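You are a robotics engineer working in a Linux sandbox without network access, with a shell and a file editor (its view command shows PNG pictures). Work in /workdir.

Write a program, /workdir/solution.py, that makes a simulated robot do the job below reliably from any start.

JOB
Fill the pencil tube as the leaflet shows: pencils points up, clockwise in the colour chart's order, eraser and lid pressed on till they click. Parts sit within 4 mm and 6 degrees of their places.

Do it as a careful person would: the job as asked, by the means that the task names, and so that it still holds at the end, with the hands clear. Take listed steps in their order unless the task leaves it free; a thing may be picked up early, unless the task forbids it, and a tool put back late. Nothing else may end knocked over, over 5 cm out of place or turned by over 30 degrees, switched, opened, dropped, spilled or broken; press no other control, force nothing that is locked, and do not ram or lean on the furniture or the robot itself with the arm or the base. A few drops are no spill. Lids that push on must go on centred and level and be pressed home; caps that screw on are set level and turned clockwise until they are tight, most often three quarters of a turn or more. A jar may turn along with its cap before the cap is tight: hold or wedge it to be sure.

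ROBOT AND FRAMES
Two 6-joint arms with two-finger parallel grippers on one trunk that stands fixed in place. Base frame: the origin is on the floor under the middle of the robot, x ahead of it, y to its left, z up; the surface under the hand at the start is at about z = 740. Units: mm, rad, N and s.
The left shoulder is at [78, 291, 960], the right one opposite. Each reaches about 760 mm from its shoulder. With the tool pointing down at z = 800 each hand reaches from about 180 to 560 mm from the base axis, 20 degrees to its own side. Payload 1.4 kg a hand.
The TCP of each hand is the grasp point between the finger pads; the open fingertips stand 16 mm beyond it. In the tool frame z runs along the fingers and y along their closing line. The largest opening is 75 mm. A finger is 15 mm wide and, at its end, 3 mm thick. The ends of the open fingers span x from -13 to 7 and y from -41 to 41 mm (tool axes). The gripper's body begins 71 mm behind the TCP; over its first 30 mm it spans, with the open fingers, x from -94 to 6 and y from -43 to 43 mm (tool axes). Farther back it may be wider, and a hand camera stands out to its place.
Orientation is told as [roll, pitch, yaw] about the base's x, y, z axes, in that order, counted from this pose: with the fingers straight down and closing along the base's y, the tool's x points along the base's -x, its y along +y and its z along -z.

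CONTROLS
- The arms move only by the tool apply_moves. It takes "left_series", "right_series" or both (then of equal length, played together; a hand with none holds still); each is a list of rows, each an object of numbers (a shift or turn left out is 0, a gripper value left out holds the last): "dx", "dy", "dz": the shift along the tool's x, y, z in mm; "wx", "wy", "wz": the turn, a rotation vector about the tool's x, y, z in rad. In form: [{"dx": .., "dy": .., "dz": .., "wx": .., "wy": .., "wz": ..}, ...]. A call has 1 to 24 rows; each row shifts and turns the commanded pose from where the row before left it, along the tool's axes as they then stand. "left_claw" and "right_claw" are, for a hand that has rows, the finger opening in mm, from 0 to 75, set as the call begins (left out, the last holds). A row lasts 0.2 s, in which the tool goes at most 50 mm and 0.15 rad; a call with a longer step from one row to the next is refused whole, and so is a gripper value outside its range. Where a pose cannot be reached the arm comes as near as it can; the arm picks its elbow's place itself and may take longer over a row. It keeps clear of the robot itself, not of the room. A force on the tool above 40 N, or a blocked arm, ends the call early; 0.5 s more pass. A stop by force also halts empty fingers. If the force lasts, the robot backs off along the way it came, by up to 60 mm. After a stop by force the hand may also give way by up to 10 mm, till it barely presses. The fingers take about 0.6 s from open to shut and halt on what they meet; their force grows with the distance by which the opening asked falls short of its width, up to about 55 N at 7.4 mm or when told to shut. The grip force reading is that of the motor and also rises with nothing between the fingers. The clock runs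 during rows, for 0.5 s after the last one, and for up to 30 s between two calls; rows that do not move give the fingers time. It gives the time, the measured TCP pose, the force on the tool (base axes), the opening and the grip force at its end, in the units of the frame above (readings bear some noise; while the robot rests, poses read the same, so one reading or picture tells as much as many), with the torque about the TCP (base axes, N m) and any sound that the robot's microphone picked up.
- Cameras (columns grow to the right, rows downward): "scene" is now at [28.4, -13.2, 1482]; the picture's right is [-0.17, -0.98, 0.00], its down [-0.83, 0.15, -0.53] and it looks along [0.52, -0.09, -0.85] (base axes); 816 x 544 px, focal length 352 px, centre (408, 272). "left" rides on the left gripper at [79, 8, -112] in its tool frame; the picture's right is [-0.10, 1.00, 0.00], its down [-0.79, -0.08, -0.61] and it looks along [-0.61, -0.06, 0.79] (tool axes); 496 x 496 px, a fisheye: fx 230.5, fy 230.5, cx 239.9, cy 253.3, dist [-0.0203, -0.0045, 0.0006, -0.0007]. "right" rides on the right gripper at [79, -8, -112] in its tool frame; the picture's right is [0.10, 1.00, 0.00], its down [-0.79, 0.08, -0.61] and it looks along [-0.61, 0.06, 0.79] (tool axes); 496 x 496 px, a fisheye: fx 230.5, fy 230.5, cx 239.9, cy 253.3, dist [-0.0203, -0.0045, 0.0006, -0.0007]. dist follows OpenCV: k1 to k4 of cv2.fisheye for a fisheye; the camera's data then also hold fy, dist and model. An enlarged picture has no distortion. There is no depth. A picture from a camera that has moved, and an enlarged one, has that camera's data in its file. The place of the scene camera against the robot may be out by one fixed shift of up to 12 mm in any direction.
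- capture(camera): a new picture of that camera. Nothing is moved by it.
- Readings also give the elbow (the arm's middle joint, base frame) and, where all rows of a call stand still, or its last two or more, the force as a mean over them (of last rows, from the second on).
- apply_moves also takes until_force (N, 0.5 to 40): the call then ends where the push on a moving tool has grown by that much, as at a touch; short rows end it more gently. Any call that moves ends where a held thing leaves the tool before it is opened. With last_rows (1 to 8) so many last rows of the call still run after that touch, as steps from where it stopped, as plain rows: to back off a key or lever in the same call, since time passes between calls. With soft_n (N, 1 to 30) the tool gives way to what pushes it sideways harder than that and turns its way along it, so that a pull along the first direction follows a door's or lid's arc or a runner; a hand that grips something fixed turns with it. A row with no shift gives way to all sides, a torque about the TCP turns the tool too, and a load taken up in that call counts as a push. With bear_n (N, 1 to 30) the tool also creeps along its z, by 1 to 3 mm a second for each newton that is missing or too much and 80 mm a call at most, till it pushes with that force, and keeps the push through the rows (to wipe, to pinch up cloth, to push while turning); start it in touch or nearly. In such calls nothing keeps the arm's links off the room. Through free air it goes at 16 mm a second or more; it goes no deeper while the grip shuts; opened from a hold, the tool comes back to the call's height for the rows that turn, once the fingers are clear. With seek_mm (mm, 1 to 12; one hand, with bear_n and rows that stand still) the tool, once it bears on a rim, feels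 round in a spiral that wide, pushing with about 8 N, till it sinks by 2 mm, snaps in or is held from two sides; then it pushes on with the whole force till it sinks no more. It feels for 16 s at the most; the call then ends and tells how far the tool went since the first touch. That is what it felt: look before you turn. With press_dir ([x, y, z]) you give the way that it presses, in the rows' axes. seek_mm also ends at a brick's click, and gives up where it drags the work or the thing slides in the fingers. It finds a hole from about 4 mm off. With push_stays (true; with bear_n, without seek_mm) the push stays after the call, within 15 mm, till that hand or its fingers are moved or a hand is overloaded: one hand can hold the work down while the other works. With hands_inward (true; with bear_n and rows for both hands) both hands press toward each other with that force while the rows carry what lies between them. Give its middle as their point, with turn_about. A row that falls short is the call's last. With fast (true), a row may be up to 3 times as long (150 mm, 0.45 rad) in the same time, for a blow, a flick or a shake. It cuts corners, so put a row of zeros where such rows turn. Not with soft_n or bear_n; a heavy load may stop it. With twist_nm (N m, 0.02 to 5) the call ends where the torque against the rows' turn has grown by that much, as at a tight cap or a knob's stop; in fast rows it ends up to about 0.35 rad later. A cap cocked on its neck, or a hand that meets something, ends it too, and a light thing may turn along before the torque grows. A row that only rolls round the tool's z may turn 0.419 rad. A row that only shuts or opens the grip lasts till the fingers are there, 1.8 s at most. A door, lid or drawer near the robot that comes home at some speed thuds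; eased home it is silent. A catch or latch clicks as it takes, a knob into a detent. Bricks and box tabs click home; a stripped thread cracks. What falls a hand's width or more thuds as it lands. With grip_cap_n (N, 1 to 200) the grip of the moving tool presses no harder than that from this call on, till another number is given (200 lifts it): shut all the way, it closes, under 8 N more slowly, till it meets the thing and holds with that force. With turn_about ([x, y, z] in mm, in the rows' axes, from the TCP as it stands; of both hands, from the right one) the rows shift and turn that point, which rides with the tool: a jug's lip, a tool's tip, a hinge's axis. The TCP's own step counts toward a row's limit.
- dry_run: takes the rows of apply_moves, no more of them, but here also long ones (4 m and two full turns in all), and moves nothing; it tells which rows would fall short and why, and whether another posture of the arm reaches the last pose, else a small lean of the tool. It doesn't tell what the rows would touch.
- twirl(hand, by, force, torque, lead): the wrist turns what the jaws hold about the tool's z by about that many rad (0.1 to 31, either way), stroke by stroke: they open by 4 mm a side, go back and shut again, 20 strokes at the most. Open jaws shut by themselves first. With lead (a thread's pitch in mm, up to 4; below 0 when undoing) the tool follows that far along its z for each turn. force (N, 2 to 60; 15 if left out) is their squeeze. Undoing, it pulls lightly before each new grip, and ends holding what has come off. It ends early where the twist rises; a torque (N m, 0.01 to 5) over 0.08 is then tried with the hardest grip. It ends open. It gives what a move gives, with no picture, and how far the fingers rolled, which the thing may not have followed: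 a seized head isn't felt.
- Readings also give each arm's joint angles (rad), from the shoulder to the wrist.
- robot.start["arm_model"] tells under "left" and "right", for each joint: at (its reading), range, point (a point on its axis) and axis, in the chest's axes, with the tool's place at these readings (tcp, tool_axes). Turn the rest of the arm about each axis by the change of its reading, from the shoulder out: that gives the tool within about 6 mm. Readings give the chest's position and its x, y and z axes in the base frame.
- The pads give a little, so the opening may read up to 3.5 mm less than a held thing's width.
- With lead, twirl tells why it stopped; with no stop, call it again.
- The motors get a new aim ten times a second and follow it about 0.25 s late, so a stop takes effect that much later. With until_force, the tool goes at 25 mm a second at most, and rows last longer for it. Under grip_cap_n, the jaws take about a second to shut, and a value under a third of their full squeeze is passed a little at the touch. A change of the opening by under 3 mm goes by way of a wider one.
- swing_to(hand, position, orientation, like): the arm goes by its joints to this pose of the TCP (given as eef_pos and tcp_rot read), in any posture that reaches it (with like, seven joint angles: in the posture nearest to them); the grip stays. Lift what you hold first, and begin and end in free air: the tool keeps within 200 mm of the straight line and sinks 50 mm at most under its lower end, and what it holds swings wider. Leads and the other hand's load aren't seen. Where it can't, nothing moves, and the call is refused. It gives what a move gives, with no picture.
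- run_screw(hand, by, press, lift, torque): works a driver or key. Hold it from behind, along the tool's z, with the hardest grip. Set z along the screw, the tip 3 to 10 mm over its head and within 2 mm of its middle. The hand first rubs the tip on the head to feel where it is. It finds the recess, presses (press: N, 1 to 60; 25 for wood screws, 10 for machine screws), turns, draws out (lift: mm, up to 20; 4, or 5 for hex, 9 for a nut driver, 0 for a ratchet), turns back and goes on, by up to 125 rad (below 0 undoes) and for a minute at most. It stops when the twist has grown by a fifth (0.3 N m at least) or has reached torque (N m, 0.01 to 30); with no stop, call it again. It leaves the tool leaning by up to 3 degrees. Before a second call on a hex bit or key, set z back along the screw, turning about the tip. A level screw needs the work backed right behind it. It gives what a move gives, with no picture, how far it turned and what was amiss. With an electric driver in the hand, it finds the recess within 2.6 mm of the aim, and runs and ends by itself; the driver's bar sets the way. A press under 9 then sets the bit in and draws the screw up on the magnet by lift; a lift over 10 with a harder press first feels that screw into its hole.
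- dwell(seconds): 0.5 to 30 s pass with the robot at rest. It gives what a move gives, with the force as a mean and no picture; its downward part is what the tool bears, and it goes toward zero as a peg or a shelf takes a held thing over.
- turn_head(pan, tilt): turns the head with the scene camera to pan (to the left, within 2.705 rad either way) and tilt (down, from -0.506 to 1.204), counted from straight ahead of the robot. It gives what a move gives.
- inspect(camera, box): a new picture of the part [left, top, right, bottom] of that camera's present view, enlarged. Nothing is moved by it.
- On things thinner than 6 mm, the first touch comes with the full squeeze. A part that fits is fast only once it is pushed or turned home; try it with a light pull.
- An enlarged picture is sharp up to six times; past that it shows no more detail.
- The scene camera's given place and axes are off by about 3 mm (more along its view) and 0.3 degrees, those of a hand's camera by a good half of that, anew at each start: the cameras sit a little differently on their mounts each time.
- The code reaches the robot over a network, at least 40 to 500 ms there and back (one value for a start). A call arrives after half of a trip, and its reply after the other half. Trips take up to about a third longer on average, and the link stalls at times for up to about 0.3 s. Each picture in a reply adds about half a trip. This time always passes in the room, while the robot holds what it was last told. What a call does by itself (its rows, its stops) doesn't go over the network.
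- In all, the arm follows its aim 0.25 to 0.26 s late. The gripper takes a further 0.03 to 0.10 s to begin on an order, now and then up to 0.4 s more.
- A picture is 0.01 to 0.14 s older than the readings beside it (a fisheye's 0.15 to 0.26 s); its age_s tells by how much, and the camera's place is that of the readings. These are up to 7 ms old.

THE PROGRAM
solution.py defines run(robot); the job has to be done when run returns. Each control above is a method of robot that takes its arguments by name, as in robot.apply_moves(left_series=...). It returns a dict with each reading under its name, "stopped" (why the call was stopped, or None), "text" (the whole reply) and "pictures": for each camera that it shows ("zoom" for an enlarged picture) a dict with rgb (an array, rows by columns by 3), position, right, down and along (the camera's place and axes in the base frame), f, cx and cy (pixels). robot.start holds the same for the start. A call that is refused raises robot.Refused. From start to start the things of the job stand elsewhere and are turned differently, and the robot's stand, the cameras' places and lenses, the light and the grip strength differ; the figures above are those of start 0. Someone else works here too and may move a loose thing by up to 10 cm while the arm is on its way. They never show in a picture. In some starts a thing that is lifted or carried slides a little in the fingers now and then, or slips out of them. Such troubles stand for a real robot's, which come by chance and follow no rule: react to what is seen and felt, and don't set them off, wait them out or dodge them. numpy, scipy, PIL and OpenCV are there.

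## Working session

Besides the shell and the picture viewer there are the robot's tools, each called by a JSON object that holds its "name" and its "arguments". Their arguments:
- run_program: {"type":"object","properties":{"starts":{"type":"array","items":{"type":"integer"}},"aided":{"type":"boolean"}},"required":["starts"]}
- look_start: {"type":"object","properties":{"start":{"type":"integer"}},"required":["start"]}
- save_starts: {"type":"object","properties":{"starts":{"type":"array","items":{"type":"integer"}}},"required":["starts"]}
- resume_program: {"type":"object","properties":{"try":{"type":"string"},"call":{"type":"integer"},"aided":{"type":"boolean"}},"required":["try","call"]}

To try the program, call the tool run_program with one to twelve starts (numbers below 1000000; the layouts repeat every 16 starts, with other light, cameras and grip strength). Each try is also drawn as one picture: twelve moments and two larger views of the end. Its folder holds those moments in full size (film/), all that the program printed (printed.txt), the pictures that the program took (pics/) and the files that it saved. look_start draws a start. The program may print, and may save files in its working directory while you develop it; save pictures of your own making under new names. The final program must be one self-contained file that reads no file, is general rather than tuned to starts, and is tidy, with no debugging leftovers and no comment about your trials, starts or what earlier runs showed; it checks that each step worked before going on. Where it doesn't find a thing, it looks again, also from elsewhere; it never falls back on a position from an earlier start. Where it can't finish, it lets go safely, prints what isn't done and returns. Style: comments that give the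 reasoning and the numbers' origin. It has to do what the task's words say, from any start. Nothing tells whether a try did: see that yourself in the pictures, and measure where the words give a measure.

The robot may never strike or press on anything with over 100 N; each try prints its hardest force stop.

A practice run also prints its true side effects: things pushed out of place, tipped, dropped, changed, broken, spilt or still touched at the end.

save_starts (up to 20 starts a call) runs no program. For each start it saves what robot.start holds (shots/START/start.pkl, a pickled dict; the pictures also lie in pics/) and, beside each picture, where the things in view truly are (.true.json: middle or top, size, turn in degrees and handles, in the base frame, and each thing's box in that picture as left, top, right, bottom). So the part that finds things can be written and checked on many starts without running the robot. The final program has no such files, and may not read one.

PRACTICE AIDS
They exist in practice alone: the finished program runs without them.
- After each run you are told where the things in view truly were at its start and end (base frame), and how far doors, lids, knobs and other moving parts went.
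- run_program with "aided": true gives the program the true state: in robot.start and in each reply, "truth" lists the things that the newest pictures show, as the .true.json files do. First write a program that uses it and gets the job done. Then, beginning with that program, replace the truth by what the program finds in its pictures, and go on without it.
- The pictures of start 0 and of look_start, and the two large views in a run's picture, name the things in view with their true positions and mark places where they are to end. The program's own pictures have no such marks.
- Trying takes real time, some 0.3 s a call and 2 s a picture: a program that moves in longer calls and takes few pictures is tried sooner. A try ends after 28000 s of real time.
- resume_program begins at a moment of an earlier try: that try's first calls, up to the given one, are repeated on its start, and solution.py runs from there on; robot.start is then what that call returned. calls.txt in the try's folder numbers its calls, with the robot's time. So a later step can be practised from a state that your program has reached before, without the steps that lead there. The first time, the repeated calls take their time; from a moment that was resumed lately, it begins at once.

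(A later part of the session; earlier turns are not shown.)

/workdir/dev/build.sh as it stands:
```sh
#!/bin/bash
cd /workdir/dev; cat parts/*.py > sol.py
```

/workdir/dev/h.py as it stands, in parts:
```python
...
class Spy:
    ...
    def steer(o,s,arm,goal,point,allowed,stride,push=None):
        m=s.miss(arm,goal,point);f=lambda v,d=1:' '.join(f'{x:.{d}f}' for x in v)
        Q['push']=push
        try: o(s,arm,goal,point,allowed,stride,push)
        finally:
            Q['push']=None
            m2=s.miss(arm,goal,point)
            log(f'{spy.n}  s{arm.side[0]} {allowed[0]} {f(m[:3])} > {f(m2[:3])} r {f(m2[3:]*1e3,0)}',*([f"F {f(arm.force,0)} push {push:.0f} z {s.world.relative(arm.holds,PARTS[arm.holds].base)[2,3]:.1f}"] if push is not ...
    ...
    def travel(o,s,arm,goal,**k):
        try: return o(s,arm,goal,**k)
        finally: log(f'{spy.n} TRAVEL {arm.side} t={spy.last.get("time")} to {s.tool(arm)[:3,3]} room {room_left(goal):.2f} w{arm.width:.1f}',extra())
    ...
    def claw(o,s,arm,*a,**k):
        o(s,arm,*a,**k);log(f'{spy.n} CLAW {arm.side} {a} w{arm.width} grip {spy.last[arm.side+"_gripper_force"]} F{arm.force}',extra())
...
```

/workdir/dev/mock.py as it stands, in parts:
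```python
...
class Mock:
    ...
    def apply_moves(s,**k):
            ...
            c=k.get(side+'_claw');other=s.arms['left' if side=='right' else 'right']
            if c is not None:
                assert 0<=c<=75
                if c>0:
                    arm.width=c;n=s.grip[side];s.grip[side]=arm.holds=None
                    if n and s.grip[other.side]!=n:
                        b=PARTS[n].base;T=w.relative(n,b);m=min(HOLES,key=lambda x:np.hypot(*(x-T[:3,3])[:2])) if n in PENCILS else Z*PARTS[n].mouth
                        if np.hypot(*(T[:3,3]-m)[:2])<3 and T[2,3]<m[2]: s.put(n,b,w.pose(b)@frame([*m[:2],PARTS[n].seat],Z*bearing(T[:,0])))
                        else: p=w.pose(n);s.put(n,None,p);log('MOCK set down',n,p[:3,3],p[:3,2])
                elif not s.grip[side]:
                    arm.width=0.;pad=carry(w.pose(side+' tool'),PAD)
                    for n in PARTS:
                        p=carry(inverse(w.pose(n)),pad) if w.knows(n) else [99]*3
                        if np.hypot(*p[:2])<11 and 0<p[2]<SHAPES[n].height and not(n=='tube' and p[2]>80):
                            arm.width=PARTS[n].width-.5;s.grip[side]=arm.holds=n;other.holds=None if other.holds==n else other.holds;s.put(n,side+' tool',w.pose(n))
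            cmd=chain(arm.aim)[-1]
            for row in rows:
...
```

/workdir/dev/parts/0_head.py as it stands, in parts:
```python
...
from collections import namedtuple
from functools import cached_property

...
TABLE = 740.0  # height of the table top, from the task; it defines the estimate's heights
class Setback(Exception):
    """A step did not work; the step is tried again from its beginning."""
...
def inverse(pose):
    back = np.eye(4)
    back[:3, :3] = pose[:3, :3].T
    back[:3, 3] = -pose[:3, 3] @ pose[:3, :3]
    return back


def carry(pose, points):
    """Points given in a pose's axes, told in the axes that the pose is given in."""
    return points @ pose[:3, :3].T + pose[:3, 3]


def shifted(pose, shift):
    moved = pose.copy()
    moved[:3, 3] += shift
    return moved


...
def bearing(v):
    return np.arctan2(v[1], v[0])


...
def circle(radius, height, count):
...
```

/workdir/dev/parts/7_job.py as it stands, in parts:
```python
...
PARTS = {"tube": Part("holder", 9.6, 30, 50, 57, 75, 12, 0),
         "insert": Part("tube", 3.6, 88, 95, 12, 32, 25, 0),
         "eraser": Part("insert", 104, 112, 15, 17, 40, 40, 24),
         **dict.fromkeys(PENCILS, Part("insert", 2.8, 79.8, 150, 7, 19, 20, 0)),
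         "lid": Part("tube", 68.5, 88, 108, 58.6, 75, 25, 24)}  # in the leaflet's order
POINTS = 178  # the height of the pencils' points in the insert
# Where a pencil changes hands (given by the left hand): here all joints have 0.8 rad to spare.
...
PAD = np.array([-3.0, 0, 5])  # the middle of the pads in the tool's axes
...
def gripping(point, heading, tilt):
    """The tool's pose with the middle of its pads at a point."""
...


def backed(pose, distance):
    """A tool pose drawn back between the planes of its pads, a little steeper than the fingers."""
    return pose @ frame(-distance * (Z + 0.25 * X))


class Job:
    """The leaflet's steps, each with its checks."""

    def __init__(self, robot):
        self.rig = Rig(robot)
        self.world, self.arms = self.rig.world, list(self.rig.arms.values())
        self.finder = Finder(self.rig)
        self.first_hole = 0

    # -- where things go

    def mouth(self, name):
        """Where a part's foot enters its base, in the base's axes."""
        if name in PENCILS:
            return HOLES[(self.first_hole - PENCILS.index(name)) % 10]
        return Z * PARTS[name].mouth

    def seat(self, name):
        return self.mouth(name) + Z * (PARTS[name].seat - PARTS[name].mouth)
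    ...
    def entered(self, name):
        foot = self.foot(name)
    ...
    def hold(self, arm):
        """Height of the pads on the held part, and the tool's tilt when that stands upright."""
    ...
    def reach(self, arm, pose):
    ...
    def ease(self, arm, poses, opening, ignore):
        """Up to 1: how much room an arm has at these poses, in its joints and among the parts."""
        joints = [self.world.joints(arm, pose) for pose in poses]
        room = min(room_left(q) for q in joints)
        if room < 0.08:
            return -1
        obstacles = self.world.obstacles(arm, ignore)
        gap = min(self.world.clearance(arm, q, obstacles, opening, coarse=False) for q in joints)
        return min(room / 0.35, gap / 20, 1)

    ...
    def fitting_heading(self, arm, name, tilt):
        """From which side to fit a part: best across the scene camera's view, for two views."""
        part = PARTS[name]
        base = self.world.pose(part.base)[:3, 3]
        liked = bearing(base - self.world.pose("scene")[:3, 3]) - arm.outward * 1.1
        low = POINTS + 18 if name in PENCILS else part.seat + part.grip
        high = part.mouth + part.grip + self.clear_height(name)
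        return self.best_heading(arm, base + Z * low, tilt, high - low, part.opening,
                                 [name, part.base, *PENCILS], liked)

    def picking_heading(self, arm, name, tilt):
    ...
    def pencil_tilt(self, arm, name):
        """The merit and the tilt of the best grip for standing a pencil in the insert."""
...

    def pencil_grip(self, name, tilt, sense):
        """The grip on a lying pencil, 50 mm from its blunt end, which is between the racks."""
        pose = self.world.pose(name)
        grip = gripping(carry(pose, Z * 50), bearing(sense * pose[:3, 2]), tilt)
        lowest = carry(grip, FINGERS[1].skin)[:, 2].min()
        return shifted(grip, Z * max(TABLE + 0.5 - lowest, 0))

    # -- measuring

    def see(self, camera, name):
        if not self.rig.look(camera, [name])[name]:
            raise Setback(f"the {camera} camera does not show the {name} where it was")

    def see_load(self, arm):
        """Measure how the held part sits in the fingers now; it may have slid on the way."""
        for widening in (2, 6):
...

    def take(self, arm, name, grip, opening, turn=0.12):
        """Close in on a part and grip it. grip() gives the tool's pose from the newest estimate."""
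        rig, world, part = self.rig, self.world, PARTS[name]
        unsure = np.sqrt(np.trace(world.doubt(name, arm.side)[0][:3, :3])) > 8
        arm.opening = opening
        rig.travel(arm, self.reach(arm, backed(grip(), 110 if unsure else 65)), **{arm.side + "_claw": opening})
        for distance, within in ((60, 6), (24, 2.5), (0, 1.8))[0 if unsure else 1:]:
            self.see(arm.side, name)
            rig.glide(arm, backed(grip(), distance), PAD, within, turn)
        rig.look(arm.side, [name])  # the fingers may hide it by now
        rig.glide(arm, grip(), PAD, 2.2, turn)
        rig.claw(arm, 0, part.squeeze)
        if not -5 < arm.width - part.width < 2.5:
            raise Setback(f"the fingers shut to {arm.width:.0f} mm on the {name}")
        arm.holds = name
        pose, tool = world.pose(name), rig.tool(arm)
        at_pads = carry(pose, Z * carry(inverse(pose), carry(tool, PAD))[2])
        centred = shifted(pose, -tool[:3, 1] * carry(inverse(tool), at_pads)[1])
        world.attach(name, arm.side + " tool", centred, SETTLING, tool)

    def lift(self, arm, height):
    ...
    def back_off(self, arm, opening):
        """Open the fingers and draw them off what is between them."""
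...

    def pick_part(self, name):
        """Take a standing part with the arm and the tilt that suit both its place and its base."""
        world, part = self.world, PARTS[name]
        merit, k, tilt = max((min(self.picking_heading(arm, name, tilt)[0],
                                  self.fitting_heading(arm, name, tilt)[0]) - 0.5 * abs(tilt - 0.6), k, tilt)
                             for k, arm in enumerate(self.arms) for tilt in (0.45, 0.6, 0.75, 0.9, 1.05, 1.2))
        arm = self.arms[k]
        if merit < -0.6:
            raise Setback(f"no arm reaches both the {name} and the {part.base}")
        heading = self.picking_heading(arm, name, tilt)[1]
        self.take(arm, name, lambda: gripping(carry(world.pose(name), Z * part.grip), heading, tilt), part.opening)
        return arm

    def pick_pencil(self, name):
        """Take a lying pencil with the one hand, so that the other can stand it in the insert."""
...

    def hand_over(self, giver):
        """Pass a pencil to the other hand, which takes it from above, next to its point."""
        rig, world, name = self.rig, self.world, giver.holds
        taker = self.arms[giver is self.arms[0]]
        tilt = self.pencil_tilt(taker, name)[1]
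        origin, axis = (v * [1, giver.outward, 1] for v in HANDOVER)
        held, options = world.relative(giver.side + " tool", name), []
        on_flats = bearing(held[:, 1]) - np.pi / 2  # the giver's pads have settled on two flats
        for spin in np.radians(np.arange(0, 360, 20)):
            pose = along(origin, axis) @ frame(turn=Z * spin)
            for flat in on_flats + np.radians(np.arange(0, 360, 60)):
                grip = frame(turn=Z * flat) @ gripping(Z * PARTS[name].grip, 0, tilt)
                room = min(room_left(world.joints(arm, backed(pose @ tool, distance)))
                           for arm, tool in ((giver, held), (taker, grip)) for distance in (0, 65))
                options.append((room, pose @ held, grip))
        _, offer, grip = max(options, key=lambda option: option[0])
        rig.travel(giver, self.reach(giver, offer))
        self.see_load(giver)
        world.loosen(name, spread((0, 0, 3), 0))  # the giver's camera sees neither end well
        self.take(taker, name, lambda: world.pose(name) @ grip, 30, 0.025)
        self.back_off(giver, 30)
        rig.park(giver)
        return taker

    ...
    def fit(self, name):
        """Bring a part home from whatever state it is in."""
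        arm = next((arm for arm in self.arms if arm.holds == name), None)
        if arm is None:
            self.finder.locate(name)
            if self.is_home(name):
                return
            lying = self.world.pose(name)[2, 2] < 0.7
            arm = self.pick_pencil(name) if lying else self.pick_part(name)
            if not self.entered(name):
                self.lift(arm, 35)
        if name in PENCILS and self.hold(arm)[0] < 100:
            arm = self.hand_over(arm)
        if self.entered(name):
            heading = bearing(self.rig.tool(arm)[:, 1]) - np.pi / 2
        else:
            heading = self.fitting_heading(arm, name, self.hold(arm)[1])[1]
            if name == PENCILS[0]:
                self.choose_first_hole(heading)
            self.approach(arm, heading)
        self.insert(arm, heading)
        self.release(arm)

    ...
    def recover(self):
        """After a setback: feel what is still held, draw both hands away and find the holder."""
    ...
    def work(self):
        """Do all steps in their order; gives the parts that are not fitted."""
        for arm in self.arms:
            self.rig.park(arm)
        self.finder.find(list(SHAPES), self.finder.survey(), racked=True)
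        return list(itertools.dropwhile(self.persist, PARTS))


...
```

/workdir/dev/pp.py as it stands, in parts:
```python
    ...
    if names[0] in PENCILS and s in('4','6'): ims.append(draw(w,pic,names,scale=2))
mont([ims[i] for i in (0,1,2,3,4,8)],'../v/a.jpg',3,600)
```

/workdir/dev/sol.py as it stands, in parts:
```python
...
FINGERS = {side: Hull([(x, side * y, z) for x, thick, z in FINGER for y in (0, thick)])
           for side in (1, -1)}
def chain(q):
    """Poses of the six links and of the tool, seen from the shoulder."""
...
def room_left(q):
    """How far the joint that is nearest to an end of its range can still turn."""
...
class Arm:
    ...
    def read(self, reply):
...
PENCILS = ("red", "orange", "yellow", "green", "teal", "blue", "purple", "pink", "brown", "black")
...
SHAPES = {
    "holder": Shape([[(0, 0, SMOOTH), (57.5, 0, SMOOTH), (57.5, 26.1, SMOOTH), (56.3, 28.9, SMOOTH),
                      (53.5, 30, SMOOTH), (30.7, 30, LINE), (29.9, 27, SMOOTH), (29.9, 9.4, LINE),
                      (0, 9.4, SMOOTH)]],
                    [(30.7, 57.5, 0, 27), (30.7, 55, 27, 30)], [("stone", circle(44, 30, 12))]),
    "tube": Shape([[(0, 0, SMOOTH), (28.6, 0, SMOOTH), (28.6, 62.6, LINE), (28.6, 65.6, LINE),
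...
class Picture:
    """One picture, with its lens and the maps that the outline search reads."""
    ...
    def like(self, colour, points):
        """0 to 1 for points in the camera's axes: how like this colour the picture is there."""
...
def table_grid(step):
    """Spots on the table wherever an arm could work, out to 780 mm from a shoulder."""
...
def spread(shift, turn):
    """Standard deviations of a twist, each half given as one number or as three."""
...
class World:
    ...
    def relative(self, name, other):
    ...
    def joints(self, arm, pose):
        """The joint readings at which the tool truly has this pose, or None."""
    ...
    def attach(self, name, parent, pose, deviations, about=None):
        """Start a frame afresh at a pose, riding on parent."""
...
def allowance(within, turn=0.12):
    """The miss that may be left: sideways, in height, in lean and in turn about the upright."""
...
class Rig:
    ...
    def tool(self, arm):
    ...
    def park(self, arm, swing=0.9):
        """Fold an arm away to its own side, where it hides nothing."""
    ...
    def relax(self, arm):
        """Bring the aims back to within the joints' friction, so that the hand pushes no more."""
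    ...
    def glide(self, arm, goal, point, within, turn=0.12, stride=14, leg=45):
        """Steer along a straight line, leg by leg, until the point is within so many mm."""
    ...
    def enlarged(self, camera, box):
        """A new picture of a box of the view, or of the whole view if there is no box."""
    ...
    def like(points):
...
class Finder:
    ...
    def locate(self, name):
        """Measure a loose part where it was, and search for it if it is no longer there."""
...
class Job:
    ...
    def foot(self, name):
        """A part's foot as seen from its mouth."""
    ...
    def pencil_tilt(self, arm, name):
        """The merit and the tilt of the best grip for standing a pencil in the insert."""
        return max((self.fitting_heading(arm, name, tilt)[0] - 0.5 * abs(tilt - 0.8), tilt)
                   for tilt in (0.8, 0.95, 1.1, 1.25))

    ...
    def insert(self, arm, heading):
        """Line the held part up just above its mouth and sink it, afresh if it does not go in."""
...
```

```bash
cd /workdir/dev; python - <<'E'
J='parts/7_job.py'
s=open(J).read()
def sub(a,b):
    global s
    assert s.count(a)==1,a; s=s.replace(a,b)
def cut(a,b,new):
    global s
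    i=s.index(a);j=s.index(b,i);s=s[:i]+new+s[j:]
sub('''        room = min(room_left(q) for q in joints)
        if room < 0.08:
            return -1
''','''        if any(q is None for q in joints):
            return -1
        # An elbow at 0.55 rad is only 6 mm from full stretch, which the arm's error may use up.
        room = min(min(room_left(q), q[2] - 0.55) for q in joints)
        if room < 0.08:
            return -1
''')
sub('''        base = self.world.pose(part.base)[:3, 3]
        liked''','''        base = carry(self.world.pose(part.base), self.mouth(name) * [1, 1, 0])
        liked''')
cut('    def pencil_grip(self, name, tilt, sense):','    # -- measuring','''    def standing_grip(self, name, tilt, heading):
        return gripping(carry(self.world.pose(name), Z * PARTS[name].grip), heading, tilt)

    def lying_grip(self, name, tilt, sense):
        """The grip on a lying pencil, 50 mm from its blunt end, which is between the racks."""
        pose = self.world.pose(name)
        return above_table(gripping(carry(pose, Z * 50), bearing(sense * pose[:3, 2]), tilt))

    def plans(self, name):
        """The ways to take a loose part: arm, grip, and the merits of taking and of fitting it."""
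        for arm, other in (self.arms, self.arms[::-1]):
            if self.world.pose(name)[2, 2] > 0.7:
                for tilt in (0.45, 0.6, 0.75, 0.9, 1.05, 1.2):
                    merit, heading = self.picking_heading(arm, name, tilt)
                    yield Plan(arm, partial(self.standing_grip, name, tilt, heading), tilt,
                               merit, self.fitting_heading(arm, name, tilt)[0])
            else:  # a pencil has to change hands, as no wrist can both take it and stand it up
                fitting = self.pencil_tilt(other, name)[0]
                for tilt, sense in itertools.product((0, 0.2, 0.45, 0.6, 0.75), (1, -1)):
                    grip = partial(self.lying_grip, name, tilt, sense)
                    merit = self.ease(arm, [grip(), backed(grip(), 65)], PARTS[name].opening, PENCILS)
                    yield Plan(arm, grip, tilt, merit, fitting)

    def bare_place(self, arm):
        """The tool's pose for putting its load on bare wood, best within both hands' reach."""
        name, world = arm.holds, self.world
        held, tilt = world.relative(name, arm.side + " tool"), self.hold(arm)[1]
        if name in PENCILS:
            tilt -= np.sign(tilt) * np.pi / 2
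        picture, back, options = self.rig.enlarged("scene", None), inverse(world.pose("scene")), []
        for spot, heading in itertools.product(table_grid(35), (-0.6, -0.3, 0, 0.3, 0.6)):
            grip = gripping(spot, heading, tilt)
            skin = carry(grip @ held, SHAPES[name].skin)
            grip = above_table(shifted(grip, Z * (TABLE - skin[:, 2].min())))
            around = (skin[::3, None] * [1, 1, 0] + circle(35, TABLE, 6)).reshape(-1, 3)
            if abs(spot[1]) < 400 and np.percentile(picture.like("wood", carry(back, around)), 2) > 0.25:
                own, other = (self.ease(each, [grip, backed(grip, 65)], PARTS[name].opening, [name])
                              for each in (arm, self.other(arm)))
                options.append((min(own, other) + 2 * min(own, 0.3) - abs(spot[1]) / 2000, grip))
        merit, grip = max(options, key=lambda option: option[0], default=(-3, None))
        if merit < -1.5:
            raise Setback(f"there is no room to put the {name} down")
        return grip

''')
sub('''def backed(pose, distance):''','''def above_table(grip):
    """A grip, raised if need be so that the fingertips just meet the table."""
    return shifted(grip, Z * max(TABLE - carry(grip, FINGERS[1].skin)[:, 2].min(), 0))


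def backed(pose, distance):''')
sub('''POINTS = 178''','''Plan = namedtuple("Plan", "arm grip tilt taking fitting")
POINTS = 178''')
sub('''    # -- where things go
''','''    def other(self, arm):
        return self.arms[arm is self.arms[0]]

    # -- where things go
''')
sub("taker = self.arms[giver is self.arms[0]]","taker = self.other(giver)")
cut('    def pick_part(self, name):','    def hand_over(','''    def set_down(self, arm):
        """Put the held part on the table, lowering it until the table bears it, and let go."""
        rig, name = self.rig, arm.holds
        rig.park(arm)
        self.see_load(arm)
        grip = self.bare_place(arm)
        rig.travel(arm, self.reach(arm, shifted(grip, 45 * Z)))
        rig.glide(arm, shifted(grip, 8 * Z), PAD, 2, 0.03, leg=20)
        for _ in range(5):
            height = rig.tool(arm)[2, 3]
            rig.steer(arm, shifted(grip, Z * (height - 4 - grip[2, 3])), PAD, allowance(1.5, 0.03), 4, 0.5)
            if height - rig.tool(arm)[2, 3] < 1.2:
                break
        rig.relax(arm)
        pose = self.world.pose(name)
        gap = carry(pose, SHAPES[name].skin)[:, 2].min() - TABLE
        self.world.attach(name, None, shifted(pose, -Z * gap), spread(4, 0.03))
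        self.back_off(arm, PARTS[name].opening)
        rig.park(arm)

    def pick(self, name):
        """Take a loose part. If the hand that reaches it cannot go on, it first moves it nearer."""
        for _ in range(2):
            plans = list(self.plans(name))
            # A tilt of 0.6 rad keeps both the hand's camera off the table and the wrist low.
            plan = max(plans, key=lambda plan: min(plan.taking, plan.fitting) - 0.5 * abs(plan.tilt - 0.6))
            direct = min(plan.taking, plan.fitting) > -0.5
            if not direct:
                plan = max(plans, key=lambda plan: plan.taking - 0.5 * abs(plan.tilt - 0.6))
            if plan.taking <= -0.5:
                break
            self.take(plan.arm, name, plan.grip, PARTS[name].opening)
            if not self.entered(name):
                self.lift(plan.arm, 35)
            if direct:
                return plan.arm
            self.set_down(plan.arm)
            self.finder.locate(name)
        raise Setback(f"no hand reaches both the {name} and the {PARTS[name].base}")

''')
sub('''            lying = self.world.pose(name)[2, 2] < 0.7
            arm = self.pick_pencil(name) if lying else self.pick_part(name)
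            if not self.entered(name):
                self.lift(arm, 35)
''','''            arm = self.pick(name)
''')
sub("def take(self, arm, name, grip, opening, turn=0.12):","def take(self, arm, name, grip, opening):")
sub('''        unsure = np.sqrt''','''        turn = 0.025 if name in PENCILS else 0.12  # the pads must lie along a pencil
        unsure = np.sqrt''')
sub("lambda: world.pose(name) @ grip, 30, 0.025)","lambda: world.pose(name) @ grip, 30)")
sub('''        return list(itertools.dropwhile(self.persist, PARTS))
''','''        left = list(itertools.dropwhile(self.persist, PARTS))
        if left:
            self.leave()
        return left

    def leave(self):
        """Give up safely: put down what is held and get the hands out of the way."""
        with suppress(Setback):
            self.recover()
        for arm in self.arms:
            with suppress(Setback):
                if arm.holds:
                    self.set_down(arm)
            if arm.holds:
                self.rig.claw(arm, 75)
''')
open(J,'w').write(s)
H='parts/0_head.py';s=open(H).read()
sub("from functools import cached_property","from contextlib import suppress\nfrom functools import cached_property, partial")
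open(H,'w').write(s)
E
sed -i 's/^if __name__==.__main__.:/Job.bare_test=True\n&/' mock.py; python - <<'E'
s=open('/workdir/dev/mock.py').read()
s=s.replace("Job.bare_test=True\n","""def like(o):
    def f(s,c,p):
        if c!='wood': return o(s,c,p)
        p=carry(s.pose,p);ok=(p[:,0]>300)&(p[:,0]<730)
        for n in M.w.parts:
            if not M.w.parent[n]: ok&=np.linalg.norm(p[:,None,:2]-carry(M.w.pose(n),SHAPES[n].skin)[::4,:2],axis=2).min(1)>(30 if n in PENCILS else 10)
        return ok*1.
    return f
Picture.like=like(Picture.like)
""")
open('/workdir/dev/mock.py','w').write(s)
E
./build.sh; export OMP_NUM_THREADS=1 OPENBLAS_NUM_THREADS=1; echo 9 4 13 14 | xargs -n1 -P2 -I{} -d' ' sh -c 'python mock.py $(echo {}) -p red,yellow,teal,black 2>&1 | tail -n 5 | cut -c1-140'; grep -E 'MOCK|== approach' ../mock/9/log.txt
```

```text
398 The pencil tube is filled and closed.
start 4 calls 398 t 29 missing [] gaps []
254 red: the fingers shut to 0 mm on the red
272 red: the fingers shut to 0 mm on the red
290 red: the fingers shut to 0 mm on the red
297 Not fitted: red, orange, yellow, green, teal, blue, purple, pink, brown, black, lid
start 9 calls 297 t 33 missing [] gaps []
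395 The pencil tube is filled and closed.
start 13 calls 395 t 20 missing [] gaps []
395 The pencil tube is filled and closed.
start 14 calls 395 t 20 missing [] gaps []
35 == approach -0.887757277818601
66 == approach 0.6465771409639295
MOCK set down eraser [370.   15.  727.5] [-0. -0.  1.]
139 == approach -0.8879213896204918
MOCK set down red [328.6  45.7 736. ] [ 0.8 -0.6 -0. ]xargs: warning: options --max-args and --replace/-I/-i are mutually exclusive, ignoring previous --max-args value
```

```bash
cd /workdir/dev; sed -i "s/else: p=w.pose(n);s.put(n,None,p);/else: p=w.pose(n);p=shifted(p,Z*(TABLE-carry(p,SHAPES[n].skin)[:,2].min()));s.put(n,None,p);/" mock.py; export OMP_NUM_THREADS=1 OPENBLAS_NUM_THREADS=1; (python mock.py 9 -p red,yellow,teal,black | tail -n 5 | cut -c1-140) & python mock.py 0 -p red,yellow -e "moved('tube',[50,-60,0]),moved('holder',[-40,-20,0]),drop('red',[400,-300],2.5),drop('yellow',[380,-100],-2,after=25)"| tail -n 12 | cut -c1-140; wait; grep -E 'LOOK right.*red.*insert' ../mock/13/log.txt | cut -c1-150
```

```text
26 tube: the right camera does not show the tube where it was
56 tube: the holder is not where it was
193 red: the right hand was stopped
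216 red: the right arm cannot reach that far
220 red: the right arm cannot reach that far
222 red: the right arm cannot reach that far
224 red: the right arm cannot reach that far
226 red: the right arm cannot reach that far
244 Not fitted: red, orange, yellow, green, teal, blue, purple, pink, brown, black, lid
start 0 calls 244 t 25 missing [] gaps []
520 The pencil tube is filled and closed.
start 9 calls 520 t 84 missing [] gaps []
165 LOOK right f508 red:q0.80/16 d0.0 insert:q0.80/60 d0.1 tube:q0.80/42 d0.0 | [-18.9   0.2  94.4] lean [ 0 -2] sd [0.4 0.7 0.7]
167 LOOK right f522 red:q0.80/16 d0.0 insert:q0.80/58 d0.0 tube:q0.80/62 d0.0 | [-18.3  -0.3  87.5] lean [2 2] sd [0.5 0.8 0.7]
174 LOOK right f512 red:hid insert:q0.80/60 d0.0 tube:q0.80/99 d0.0 | [-18.6  -0.1  59.8] lean [0 2] sd [1.2 2.1 0.8]
183 LOOK right f301 red:q0.80/36 d0.0 insert:q0.80/52 d0.0 | [-18.6   0.    2.8] lean [0 0] sd [0.6 0.9 0.6]
```

```bash
cd /workdir/dev; awk '$1+0>=193 && $1+0<=218' ../mock/0/log.txt | grep -v ' s[lr] ' | cut -c1-140
```

```text
193 STOPPED left the tool
193 PRINT red: the right hand was stopped
193 == recover
194 CLAW right (0, 20) w0.0 grip 0 F[0 0 0] 
196 CLAW right (12.0,) w12.0 grip 0 F[0 0 0] 
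200 TRAVEL right t=120.2 to [ 250.1 -540.  1054. ] room 0.74 w12.0 
201 LOOK scene f2114 holder:q0.80/96 d0.0 
201 == fit red
208 LOOK scene f2114 red:q0.80/58 d0.0 
208 == take red 19
209 TRAVEL right t=123.0 to [ 337.7 -252.7  818.2] room 0.54 w19.0 
210 LOOK right f297 red:q0.80/58 d0.1 
212 LOOK right f266 red:q0.80/58 d0.0 
214 LOOK right f285 red:q0.80/54 d0.0 
215 CLAW right (0, 20) w6.5 grip 0 F[0 0 0] 
216 == hand_over
216 PRINT red: the right arm cannot reach that far
216 == recover
217 CLAW right (0, 20) w6.5 grip 0 F[0 0 0] 
```

```bash
cd /workdir/dev; cat > ed.py <<'E'
class F:
    def __init__(s,f): s.f='/workdir/dev/'+f; s.s=open(s.f).read()
    def sub(s,a,b,n=1):
        assert s.s.count(a)==n or (n==0 and a in s.s),(s.s.count(a),a); s.s=s.s.replace(a,b); open(s.f,'w').write(s.s)
    def cut(s,a,b,new):
        i=s.s.index(a);j=s.s.index(b,i) if b else len(s.s);s.s=s.s[:i]+new+s.s[j:]; open(s.f,'w').write(s.s)
HEAD,ARM,SHP,PIC,WLD,RIG,FND,JOB=[F('parts/'+n+'.py') for n in '0_head 1_arm 2_shapes 3_picture 4_world 5_rig 6_find 7_job'.split()]
E
python - <<'E'
from ed import *
JOB.sub('pencil_tilt','fitting_tilt',0)
JOB.sub('"""The merit and the tilt of the best grip for standing a pencil in the insert."""','"""The merit and the tilt of the grip that suits the fitting best."""')
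JOB.cut('    def standing_grip(','    def plans(','''    def grip_on(self, name, tilt, way):
        """The grip on a part where it is now."""
        return grip_at(name, self.world.pose(name), tilt, way)

''')
JOB.sub('''def backed(pose, distance):''','''def stands(pose):
    return pose[2, 2] > 0.7


def grip_at(name, pose, tilt, way):
    """The grip on a part at a pose. way is the heading if it stands; if it lies, +1 leans the
    fingers toward its top and -1 toward its foot. 50 mm up, a pencil is between the racks."""
    if stands(pose):
        return gripping(carry(pose, Z * PARTS[name].grip), way, tilt)
    return above_table(gripping(carry(pose, Z * 50), bearing(way * pose[:3, 2]), tilt))


def backed(pose, distance):''')
JOB.cut('    def plans(','    # -- measuring','''    def ease_at(self, arm, name, grip):
        ignore = PENCILS if name in PENCILS else [name]
        return self.ease(arm, [grip, backed(grip, 65)], PARTS[name].opening, ignore)

    def plans(self, name):
        """The ways to take a loose part: arm, grip, and the merits of taking and of fitting it."""
        for arm in self.arms:
            if stands(self.world.pose(name)):
                for tilt in (0.45, 0.6, 0.75, 0.9, 1.05, 1.2):
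                    merit, heading = self.picking_heading(arm, name, tilt)
                    yield Plan(arm, partial(self.grip_on, name, tilt, heading), tilt,
                               merit, self.fitting_heading(arm, name, tilt)[0])
            else:  # a pencil has to change hands, as no wrist can both take it and stand it up
                fitting = {1: self.fitting_tilt(self.other(arm), name)[0], -1: -1}
                for tilt, way in itertools.product((0, 0.2, 0.45, 0.6, 0.75), (1, -1)):
                    grip = partial(self.grip_on, name, tilt, way)
                    yield Plan(arm, grip, tilt, self.ease_at(arm, name, grip()), fitting[way])

    def bare_place(self, arm, taker):
        """The tool's pose for putting its load on bare wood, best where taker can take it well."""
        name, world = arm.holds, self.world
        held, tilt = world.relative(name, arm.side + " tool"), self.hold(arm)[1]
        if name in PENCILS:
            tilt -= np.sign(tilt) * np.pi / 2
        picture, back, options = self.rig.enlarged("scene", None), inverse(world.pose("scene")), []
        for spot, heading in itertools.product(table_grid(40), np.linspace(-2, 2, 11)):
            grip = gripping(spot, heading, tilt)
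            skin = carry(grip @ held, SHAPES[name].skin)
            grip = above_table(shifted(grip, Z * (TABLE - skin[:, 2].min())))
            around = (skin[::3, None] * [1, 1, 0] + circle(35, TABLE, 6)).reshape(-1, 3)
            if np.percentile(picture.like("wood", carry(back, around)), 2) < 0.25:
                continue
            placing = self.ease_at(arm, name, grip)
            if placing > 0:
                way = 1 if name in PENCILS else bearing(spot - taker.shoulder[:3, 3])
                taking = self.ease_at(taker, name, grip_at(name, grip @ held, 0.6, way))
                options.append((min(placing, taking) - abs(spot[1]) / 2000 - abs(heading) / 20, grip))
        if not options:
            raise Setback(f"there is no room to put the {name} down")
        return max(options, key=lambda option: option[0])[1]

''')
JOB.sub('def set_down(self, arm):','def set_down(self, arm, taker):')
JOB.sub('self.bare_place(arm)','self.bare_place(arm, taker)')
JOB.sub('''            self.set_down(plan.arm)
''','''            fitter = max(self.arms, key=lambda arm: self.fitting_tilt(arm, name)[0])
            self.set_down(plan.arm, self.other(fitter) if name in PENCILS else fitter)
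''')
JOB.sub('self.set_down(arm)\n','self.set_down(arm, arm)\n')
JOB.sub('''        for _ in range(2):
            plans''','''        for _ in range(3):
            plans''')
E
./build.sh; export OMP_NUM_THREADS=1 OPENBLAS_NUM_THREADS=1; (python mock.py 9 -p red,yellow | tail -n 5 | cut -c1-140) & python mock.py 0 -p red,yellow -e "drop('red',[400,-300],2.5),drop('yellow',[380,-100],-2,after=25)"| tail -n 12 | cut -c1-140; wait; grep -h MOCK ../mock/{0,9}/log.txt
```

```text
163 red: the right hand was stopped
358 The pencil tube is filled and closed.
start 0 calls 358 t 59 missing [] gaps []
370 The pencil tube is filled and closed.
start 9 calls 370 t 115 missing [] gaps []
MOCK dropped red
MOCK set down red [347.7  48.8 744.3] [ 0. -1. -0.]
MOCK set down eraser [349.4  -1.1 740.1] [0. 0. 1.]
MOCK set down red [339.5   1.  743.8] [1. 0. 0.]
MOCK set down yellow [339.2   0.5 746.4] [ 1. -0. -0.]
```

{"name": "run_program", "arguments": {"starts": [1,7,9,12,13], "aided": true}}

```text
start 1: the program ran to its end; ended at 526 s after 339 calls; force stops 0; side effects: none; picture: runs/019_start1/film.png
truly, at the start (base frame, mm): round stone holder middle [533.0, -146.0, 755.0], turned -92.0 degrees; short card tube middle [654.0, -231.0, 784.0], turned -140.0 degrees; ten-hole insert middle [370.0, -213.0, 796.0], turned 157.0 degrees; red drawing pencil middle [520.0, 101.0, 761.0], turned -90.0 degrees; orange drawing pencil middle [520.0, 5.0, 761.0], turned -90.0 degrees; yellow drawing pencil middle [520.0, 173.0, 761.0], turned -90.0 degrees; green drawing pencil middle [520.0, 53.0, 761.0], turned -90.0 degrees; teal drawing pencil middle [520.0, -43.0, 761.0], turned -90.0 degrees; blue drawing pencil middle [520.0, 125.0, 761.0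], turned -90.0 degrees; purple drawing pencil middle [520.0, 29.0, 761.0], turned -90.0 degrees; pink drawing pencil middle [520.0, 149.0, 761.0], turned -90.0 degrees; brown drawing pencil middle [520.0, -19.0, 761.0], turned -90.0 degrees; black drawing pencil middle [520.0, 77.0, 761.0], turned -90.0 degrees; round cap eraser middle [615.0, -499.0, 752.0], turned -48.0 degrees; tall clear lid middle [660.0, -364.0, 801.0], turned -88.0 degrees; tube tray middle [515.0, -340.0, 747.0], turned -90.0 degrees
truly, at the end (base frame, mm): round stone holder middle [533.0, -146.0, 755.0], turned -92.0 degrees; short card tube middle [532.0, -145.0, 794.0], turned -94.0 degrees; ten-hole insert middle [532.0, -145.0, 810.0], turned -170.0 degrees; red drawing pencil middle [514.0, -148.0, 844.0], turned -104.0 degrees; orange drawing pencil middle [517.0, -137.0, 844.0], turned 166.0 degrees; yellow drawing pencil middle [519.0, 172.0, 761.0], turned -90.0 degrees; green drawing pencil middle [520.0, 52.0, 761.0], turned -90.0 degrees; teal drawing pencil middle [520.0, -44.0, 761.0], turned -90.0 degrees; blue drawing pencil middle [519.0, 124.0, 761.0], turned -90.0 degrees; purple drawing pencil middle [520.0, 28.0, 761.0], turned -90.0 degrees; pink drawing pencil middle [519.0, 148.0, 761.0], turned -90.0 degrees; brown drawing pencil middle [520.0, -20.0, 761.0], turned -90.0 degrees; black drawing pencil middle [520.0, 76.0, 761.0], turned -90.0 degrees; round cap eraser middle [532.0, -145.0, 870.0], turned 9.0 degrees; tall clear lid middle [660.0, -364.0, 801.0], turned -88.0 degrees; teal t-shirt middle [524.0, -720.0, 775.0]
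289 orange: the orange does not sit home
293 orange: the right camera does not show the orange where it was
303 orange: the right camera does not show the orange where it was
313 orange: the right camera does not show the orange where it was
323 orange: the right camera does not show the orange where it was
332 orange: the right camera does not show the orange where it was
339 Not fitted: orange, yellow, green, teal, blue, purple, pink, brown, black, lid

start 7: the program ran to its end; ended at 1327 s after 1095 calls; force stops 0; side effects: none; picture: runs/019_start7/film.png
truly, at the start (base frame, mm): round stone holder middle [557.0, -253.0, 755.0], turned -84.0 degrees; short card tube middle [642.0, -437.0, 784.0], turned 66.0 degrees; ten-hole insert middle [621.0, -634.0, 796.0], turned -110.0 degrees; red drawing pencil middle [519.0, -3.0, 761.0], turned -90.0 degrees; orange drawing pencil middle [519.0, -99.0, 761.0], turned -90.0 degrees; yellow drawing pencil middle [520.0, 69.0, 761.0], turned -90.0 degrees; green drawing pencil middle [519.0, -51.0, 761.0], turned -90.0 degrees; teal drawing pencil middle [519.0, -147.0, 761.0], turned -90.0 degrees; blue drawing pencil middle [520.0, 21.0, 761.0], turned -90.0 degrees; purple drawing pencil middle [519.0, -75.0, 761.0], turned -90.0 degrees; pink drawing pencil middle [520.0, 45.0, 761.0], turned -90.0 degrees; brown drawing pencil middle [519.0, -123.0, 761.0], turned -90.0 degrees; black drawing pencil middle [519.0, -27.0, 761.0], turned -90.0 degrees; round cap eraser middle [553.0, -516.0, 758.0], turned -28.0 degrees; tall clear lid middle [366.0, -352.0, 801.0], turned -145.0 degrees; pencil tray middle [520.0, -39.0, 750.0], turned -90.0 degrees
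truly, at the end (base frame, mm): round stone holder middle [557.0, -253.0, 755.0], turned -84.0 degrees; short card tube middle [558.0, -253.0, 794.0], turned 140.0 degrees; ten-hole insert middle [558.0, -253.0, 810.0], turned -57.0 degrees; red drawing pencil middle [541.0, -247.0, 844.0], turned -160.0 degrees; orange drawing pencil middle [548.0, -238.0, 844.0], turned -103.0 degrees; yellow drawing pencil middle [558.0, -235.0, 844.0], turned -134.0 degrees; green drawing pencil middle [569.0, -239.0, 844.0], turned -171.0 degrees; teal drawing pencil middle [575.0, -248.0, 844.0], turned -144.0 degrees; blue drawing pencil middle [575.0, -259.0, 844.0], turned -100.0 degrees; purple drawing pencil middle [568.0, -268.0, 844.0], turned -147.0 degrees; pink drawing pencil middle [556.0, -270.0, 844.0], turned -112.0 degrees; brown drawing pencil middle [546.0, -267.0, 844.0], turned -108.0 degrees; black drawing pencil middle [540.0, -258.0, 844.0], turned -125.0 degrees; round cap eraser middle [558.0, -253.0, 870.0], turned 18.0 degrees; tall clear lid middle [558.0, -253.0, 879.0], turned -101.0 degrees; tube tray middle [515.0, -440.0, 747.0], turned -90.0 degrees
32 tube: the right camera does not show the tube where it was
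664 blue: the blue does not go home on the insert
848 pink: the pink does not sit home
867 pink: the pink does not sit home
1095 The pencil tube is filled and closed.

start 9: the program ran to its end; ended at 342 s after 197 calls; force stops 0; side effects: none; picture: runs/019_start9/film.png
truly, at the start (base frame, mm): round stone holder middle [631.0, 131.0, 755.0], turned 139.0 degrees; short card tube middle [392.0, 103.0, 784.0], turned 44.0 degrees; ten-hole insert middle [704.0, -21.0, 802.0], turned 179.0 degrees; red drawing pencil middle [437.0, 297.0, 761.0], turned -45.0 degrees; orange drawing pencil middle [505.0, 229.0, 761.0], turned -45.0 degrees; yellow drawing pencil middle [387.0, 348.0, 761.0], turned -45.0 degrees; green drawing pencil middle [471.0, 263.0, 761.0], turned -45.0 degrees; teal drawing pencil middle [539.0, 195.0, 761.0], turned -45.0 degrees; blue drawing pencil middle [420.0, 314.0, 761.0], turned -45.0 degrees; purple drawing pencil middle [488.0, 246.0, 761.0], turned -45.0 degrees; pink drawing pencil middle [403.0, 331.0, 761.0], turned -45.0 degrees; brown drawing pencil middle [522.0, 212.0, 761.0], turned -45.0 degrees; black drawing pencil middle [454.0, 280.0, 761.0], turned -45.0 degrees; round cap eraser middle [632.0, -125.0, 752.0], turned -163.0 degrees; tall clear lid middle [566.0, -28.0, 801.0], turned -57.0 degrees; pencil tray middle [463.0, 272.0, 750.0], turned -45.0 degrees
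truly, at the end (base frame, mm): round stone holder middle [631.0, 131.0, 755.0], turned 139.0 degrees; short card tube middle [631.0, 131.0, 794.0], turned 40.0 degrees; ten-hole insert middle [631.0, 131.0, 810.0], turned 172.0 degrees; red drawing pencil middle [437.0, 297.0, 761.0], turned -45.0 degrees; orange drawing pencil middle [505.0, 229.0, 761.0], turned -45.0 degrees; yellow drawing pencil middle [387.0, 348.0, 761.0], turned -45.0 degrees; green drawing pencil middle [471.0, 263.0, 761.0], turned -45.0 degrees; teal drawing pencil middle [539.0, 195.0, 761.0], turned -45.0 degrees; blue drawing pencil middle [420.0, 314.0, 761.0], turned -45.0 degrees; purple drawing pencil middle [488.0, 246.0, 761.0], turned -45.0 degrees; pink drawing pencil middle [403.0, 331.0, 761.0], turned -45.0 degrees; brown drawing pencil middle [522.0, 212.0, 761.0], turned -45.0 degrees; black drawing pencil middle [454.0, 280.0, 761.0], turned -45.0 degrees; round cap eraser middle [289.0, -35.0, 752.0], turned 173.0 degrees; tall clear lid middle [566.0, -28.0, 801.0], turned -57.0 degrees; pencil tray middle [463.0, 272.0, 750.0], turned -45.0 degrees
114 insert: the insert is not seen in the hand
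179 eraser: the right arm found no free way
183 eraser: the right arm cannot reach that far
185 eraser: the right arm cannot reach that far
187 eraser: the right arm cannot reach that far
189 eraser: the right arm cannot reach that far
191 eraser: the right arm cannot reach that far
197 Not fitted: eraser, red, orange, yellow, green, teal, blue, purple, pink, brown, black, lid

start 12: the program ran to its end; ended at 2517 s after 1623 calls; force stops 0; side effects: none; picture: runs/019_start12/film.png
truly, at the start (base frame, mm): round stone holder middle [500.0, -150.0, 755.0], turned -80.0 degrees; short card tube middle [323.0, -425.0, 784.0], turned -16.0 degrees; ten-hole insert middle [308.0, -122.0, 796.0], turned 134.0 degrees; red drawing pencil middle [520.0, 101.0, 761.0], turned -90.0 degrees; orange drawing pencil middle [520.0, 5.0, 761.0], turned -90.0 degrees; yellow drawing pencil middle [520.0, 173.0, 761.0], turned -90.0 degrees; green drawing pencil middle [520.0, 53.0, 761.0], turned -90.0 degrees; teal drawing pencil middle [520.0, -43.0, 761.0], turned -90.0 degrees; blue drawing pencil middle [520.0, 125.0, 761.0], turned -90.0 degrees; purple drawing pencil middle [520.0, 29.0, 761.0], turned -90.0 degrees; pink drawing pencil middle [520.0, 149.0, 761.0], turned -90.0 degrees; brown drawing pencil middle [520.0, -19.0, 761.0], turned -90.0 degrees; black drawing pencil middle [520.0, 77.0, 761.0], turned -90.0 degrees; round cap eraser middle [535.0, -499.0, 752.0], turned 116.0 degrees; tall clear lid middle [478.0, -325.0, 807.0], turned -6.0 degrees; pencil tray middle [520.0, 65.0, 750.0], turned -90.0 degrees
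truly, at the end (base frame, mm): round stone holder middle [504.0, -147.0, 755.0], turned -80.0 degrees; short card tube middle [504.0, -147.0, 794.0], turned 73.0 degrees; ten-hole insert middle [504.0, -148.0, 810.0], turned 124.0 degrees; red drawing pencil middle [488.0, -142.0, 844.0], turned -122.0 degrees; orange drawing pencil middle [494.0, -133.0, 844.0], turned -97.0 degrees; yellow drawing pencil middle [505.0, -130.0, 844.0], turned -102.0 degrees; teal drawing pencil middle [522.0, -143.0, 844.0], turned -103.0 degrees; blue drawing pencil middle [521.0, -154.0, 844.0], turned -132.0 degrees; purple drawing pencil middle [515.0, -163.0, 844.0], turned -76.0 degrees; pink drawing pencil middle [504.0, -166.0, 844.0], turned -105.0 degrees; brown drawing pencil middle [494.0, -162.0, 844.0], turned -140.0 degrees; black drawing pencil middle [487.0, -152.0, 844.0], turned -140.0 degrees; round cap eraser middle [504.0, -148.0, 870.0], turned -155.0 degrees; tall clear lid middle [504.0, -147.0, 879.0], turned 43.0 degrees; teal t-shirt middle [524.0, -720.0, 775.0]
410 red: the red is not seen in the hand
419 red: the red is not seen in the hand
428 red: the red is not seen in the hand
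725 yellow: the yellow does not go home on the insert
751 yellow: the insert is not where it was
784 yellow: the yellow is not seen in the hand
1346 lid: the lid does not sit home
1430 lid: the lid does not sit home
1480 lid: the lid is nowhere to be seen
1527 lid: the lid is nowhere to be seen
1575 lid: the lid is nowhere to be seen
1622 lid: the lid is nowhere to be seen
1623 Not fitted: lid

start 13: the program ran to its end; ended at 694 s after 515 calls; force stops 0; side effects: none; picture: runs/019_start13/film.png
truly, at the start (base frame, mm): round stone holder middle [627.0, -152.0, 755.0], turned 5.0 degrees; short card tube middle [519.0, -206.0, 784.0], turned -5.0 degrees; ten-hole insert middle [345.0, -509.0, 796.0], turned -69.0 degrees; red drawing pencil middle [520.0, 101.0, 761.0], turned -90.0 degrees; orange drawing pencil middle [520.0, 5.0, 761.0], turned -90.0 degrees; yellow drawing pencil middle [520.0, 173.0, 761.0], turned -90.0 degrees; green drawing pencil middle [520.0, 53.0, 761.0], turned -90.0 degrees; teal drawing pencil middle [520.0, -43.0, 761.0], turned -90.0 degrees; blue drawing pencil middle [520.0, 125.0, 761.0], turned -90.0 degrees; purple drawing pencil middle [520.0, 29.0, 761.0], turned -90.0 degrees; pink drawing pencil middle [520.0, 149.0, 761.0], turned -90.0 degrees; brown drawing pencil middle [520.0, -19.0, 761.0], turned -90.0 degrees; black drawing pencil middle [520.0, 77.0, 761.0], turned -90.0 degrees; round cap eraser middle [510.0, -147.0, 752.0], turned -128.0 degrees; tall clear lid middle [532.0, -371.0, 807.0], turned -32.0 degrees; tube tray middle [516.0, -340.0, 747.0], turned -90.0 degrees
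truly, at the end (base frame, mm): round stone holder middle [627.0, -152.0, 755.0], turned 5.0 degrees; short card tube middle [627.0, -151.0, 794.0], turned 0.0 degrees; ten-hole insert middle [627.0, -151.0, 810.0], turned 16.0 degrees; red drawing pencil middle [610.0, -155.0, 844.0], turned -84.0 degrees; orange drawing pencil middle [609.0, -145.0, 844.0], turned -40.0 degrees; yellow drawing pencil middle [617.0, -136.0, 844.0], turned 40.0 degrees; green drawing pencil middle [520.0, 53.0, 761.0], turned -90.0 degrees; teal drawing pencil middle [520.0, -43.0, 761.0], turned -90.0 degrees; blue drawing pencil middle [520.0, 125.0, 761.0], turned -90.0 degrees; purple drawing pencil middle [520.0, 29.0, 761.0], turned -90.0 degrees; pink drawing pencil middle [521.0, 149.0, 761.0], turned -90.0 degrees; brown drawing pencil middle [520.0, -19.0, 761.0], turned -90.0 degrees; black drawing pencil middle [520.0, 77.0, 761.0], turned -90.0 degrees; round cap eraser middle [627.0, -151.0, 870.0], turned -130.0 degrees; tall clear lid middle [532.0, -371.0, 807.0], turned -32.0 degrees; teal t-shirt middle [524.0, -720.0, 775.0]
434 yellow: the right hand was held up
481 yellow: the yellow does not sit home
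485 yellow: the right camera does not show the yellow where it was
494 yellow: the right camera does not show the yellow where it was
512 yellow: no hand reaches both the yellow and the insert
514 yellow: no hand reaches both the yellow and the insert
515 Not fitted: yellow, green, teal, blue, purple, pink, brown, black, lid
```

```bash
cd /workdir/dev; cat > jd.py <<'E'
import json,glob,sys,numpy as np
from sol import *
np.set_printoptions(precision=1,suppress=True,linewidth=200)
def load(pat):
    D={}
    for d in sorted(glob.glob(f'/workdir/runs/{pat}')):
        R=[json.loads(l) for l in open(d+'/joints.jsonl')]
        for r in R:
            for k in('q0','a0','q1','a1','F','up','dn'): r[k]=np.array(r[k])
        D[d.split('/')[-1]]=R
    return D
if __name__=='__main__':
    D=load(sys.argv[1])
    for run,R in D.items():
        for side in('right','left'):
            S=[r for r in R if r['side']==side and r['ok'] and r['rows'] and r['push'] is None]
            if len(S)<60: continue
            L=np.array([r['a1']-r['q1'] for r in S])*1e3;M=np.array([r['q1']-r['q0'] for r in S])*1e3;small=np.array([r['rows']<8 for r in S])
            print(run,side,len(S),' | '.join(' '.join(f"{np.mean(L[m,j]):.1f}±{np.std(L[m,j]):.1f}" for s in(1,-1) for m in[small&(s*M[:,j]>2)]) for j in range(6)))
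E
python jd.py '019*'
python - <<'E'
import matplotlib
E
```

```text
019_start1 right 138 7.7±2.2 -4.2±2.2 | 20.1±4.8 -21.4±7.6 | 9.4±10.2 -16.8±10.0 | 12.4±8.0 -17.8±8.4 | 12.1±7.3 -14.4±4.7 | 11.2±2.7 -6.4±3.1
019_start12 right 469 5.3±4.5 -4.5±3.8 | 19.4±5.6 -16.6±10.1 | 17.4±8.4 -7.8±12.5 | 11.4±11.6 -24.9±10.4 | 10.2±6.8 -8.4±10.0 | 9.8±4.0 -8.1±5.1
019_start12 left 139 5.8±3.2 -3.0±3.0 | 18.5±3.7 -21.7±4.6 | 11.7±6.6 -16.2±6.4 | 18.4±9.0 -12.4±5.4 | 11.7±4.2 -12.9±4.0 | 10.0±2.9 -5.1±5.8
019_start13 right 194 3.0±4.0 -5.9±1.8 | 13.9±7.7 -27.8±8.8 | 13.5±8.8 -8.5±12.7 | 15.2±13.1 -17.0±13.8 | 7.4±6.2 -13.6±8.0 | 9.7±3.7 -9.4±4.4
019_start13 left 66 8.3±3.2 -4.4±5.3 | 21.3±8.9 -22.2±5.3 | 10.0±10.7 -12.2±7.9 | 14.2±9.0 -21.7±11.5 | 10.8±5.8 -13.7±5.5 | 7.5±2.3 -10.1±3.3
019_start7 right 410 6.6±3.4 -4.4±3.0 | 11.9±8.0 -26.5±7.9 | 21.4±8.0 -4.9±14.5 | 9.1±8.6 -25.3±8.5 | 12.1±4.1 -13.3±7.0 | 11.3±3.1 -12.3±3.9
019_start7 left 125 5.6±1.8 -0.3±0.0 | 23.1±4.8 -21.1±8.2 | 2.3±14.1 -24.1±11.5 | 20.1±7.7 -10.3±7.4 | 5.6±3.5 -11.3±7.1 | 8.5±3.3 -9.1±1.9Traceback (most recent call last):
  File "<stdin>", line 1, in <module>
ModuleNotFoundError: No module named 'matplotlib'
```

```bash
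cd /workdir/dev; cat > jp.py <<'E'
from jd import *
def scatter(x,y,c,xr,yr,title,W=330,H=260):
    im=np.full((H,W,3),255,np.uint8);f=lambda a,b:(int((a-xr[0])/(xr[1]-xr[0])*W),int((yr[1]-b)/(yr[1]-yr[0])*H))
    for v in np.arange(yr[0],yr[1],10): cv2.line(im,f(xr[0],v),f(xr[1],v),(225,)*3 if v else (0,0,0))
    cv2.line(im,f(0,yr[0]),f(0,yr[1]),(0,0,0))
    for a,b,k in zip(x,y,c): cv2.circle(im,f(np.clip(a,*xr),b),2,k,-1)
    cv2.putText(im,title,(3,12),0,.4,(0,0,0));cv2.rectangle(im,(0,0),(W-1,H-1),(0,0,0));return im
if __name__=='__main__':
    D=load(sys.argv[1]);rows=[]
    for run in D:
        S=[r for r in D[run] if r['side']=='right' and r['ok'] and r['rows'] and r['push'] is None]
        if len(S)<300: continue
        L=np.array([r['a1']-r['q1'] for r in S])*1e3;M=np.array([r['q1']-r['q0'] for r in S])*1e3
        c=[(0,0,220) if r['rows']>=8 else (0,150,0) if chain(r['q1'])[-1][2,3]>60 else (220,0,0) for r in S]
        rows+=[np.hstack([scatter(np.arcsinh(M[:,j]/2),L[:,j],c,(-6,6),(-50,50),f'{run} j{j}') for j in J]) for J in((1,2,3,4),)]
    cv2.imwrite('../v/a.jpg',np.vstack(rows))
E
python jp.py '019*'
```

```text
(no output)
```

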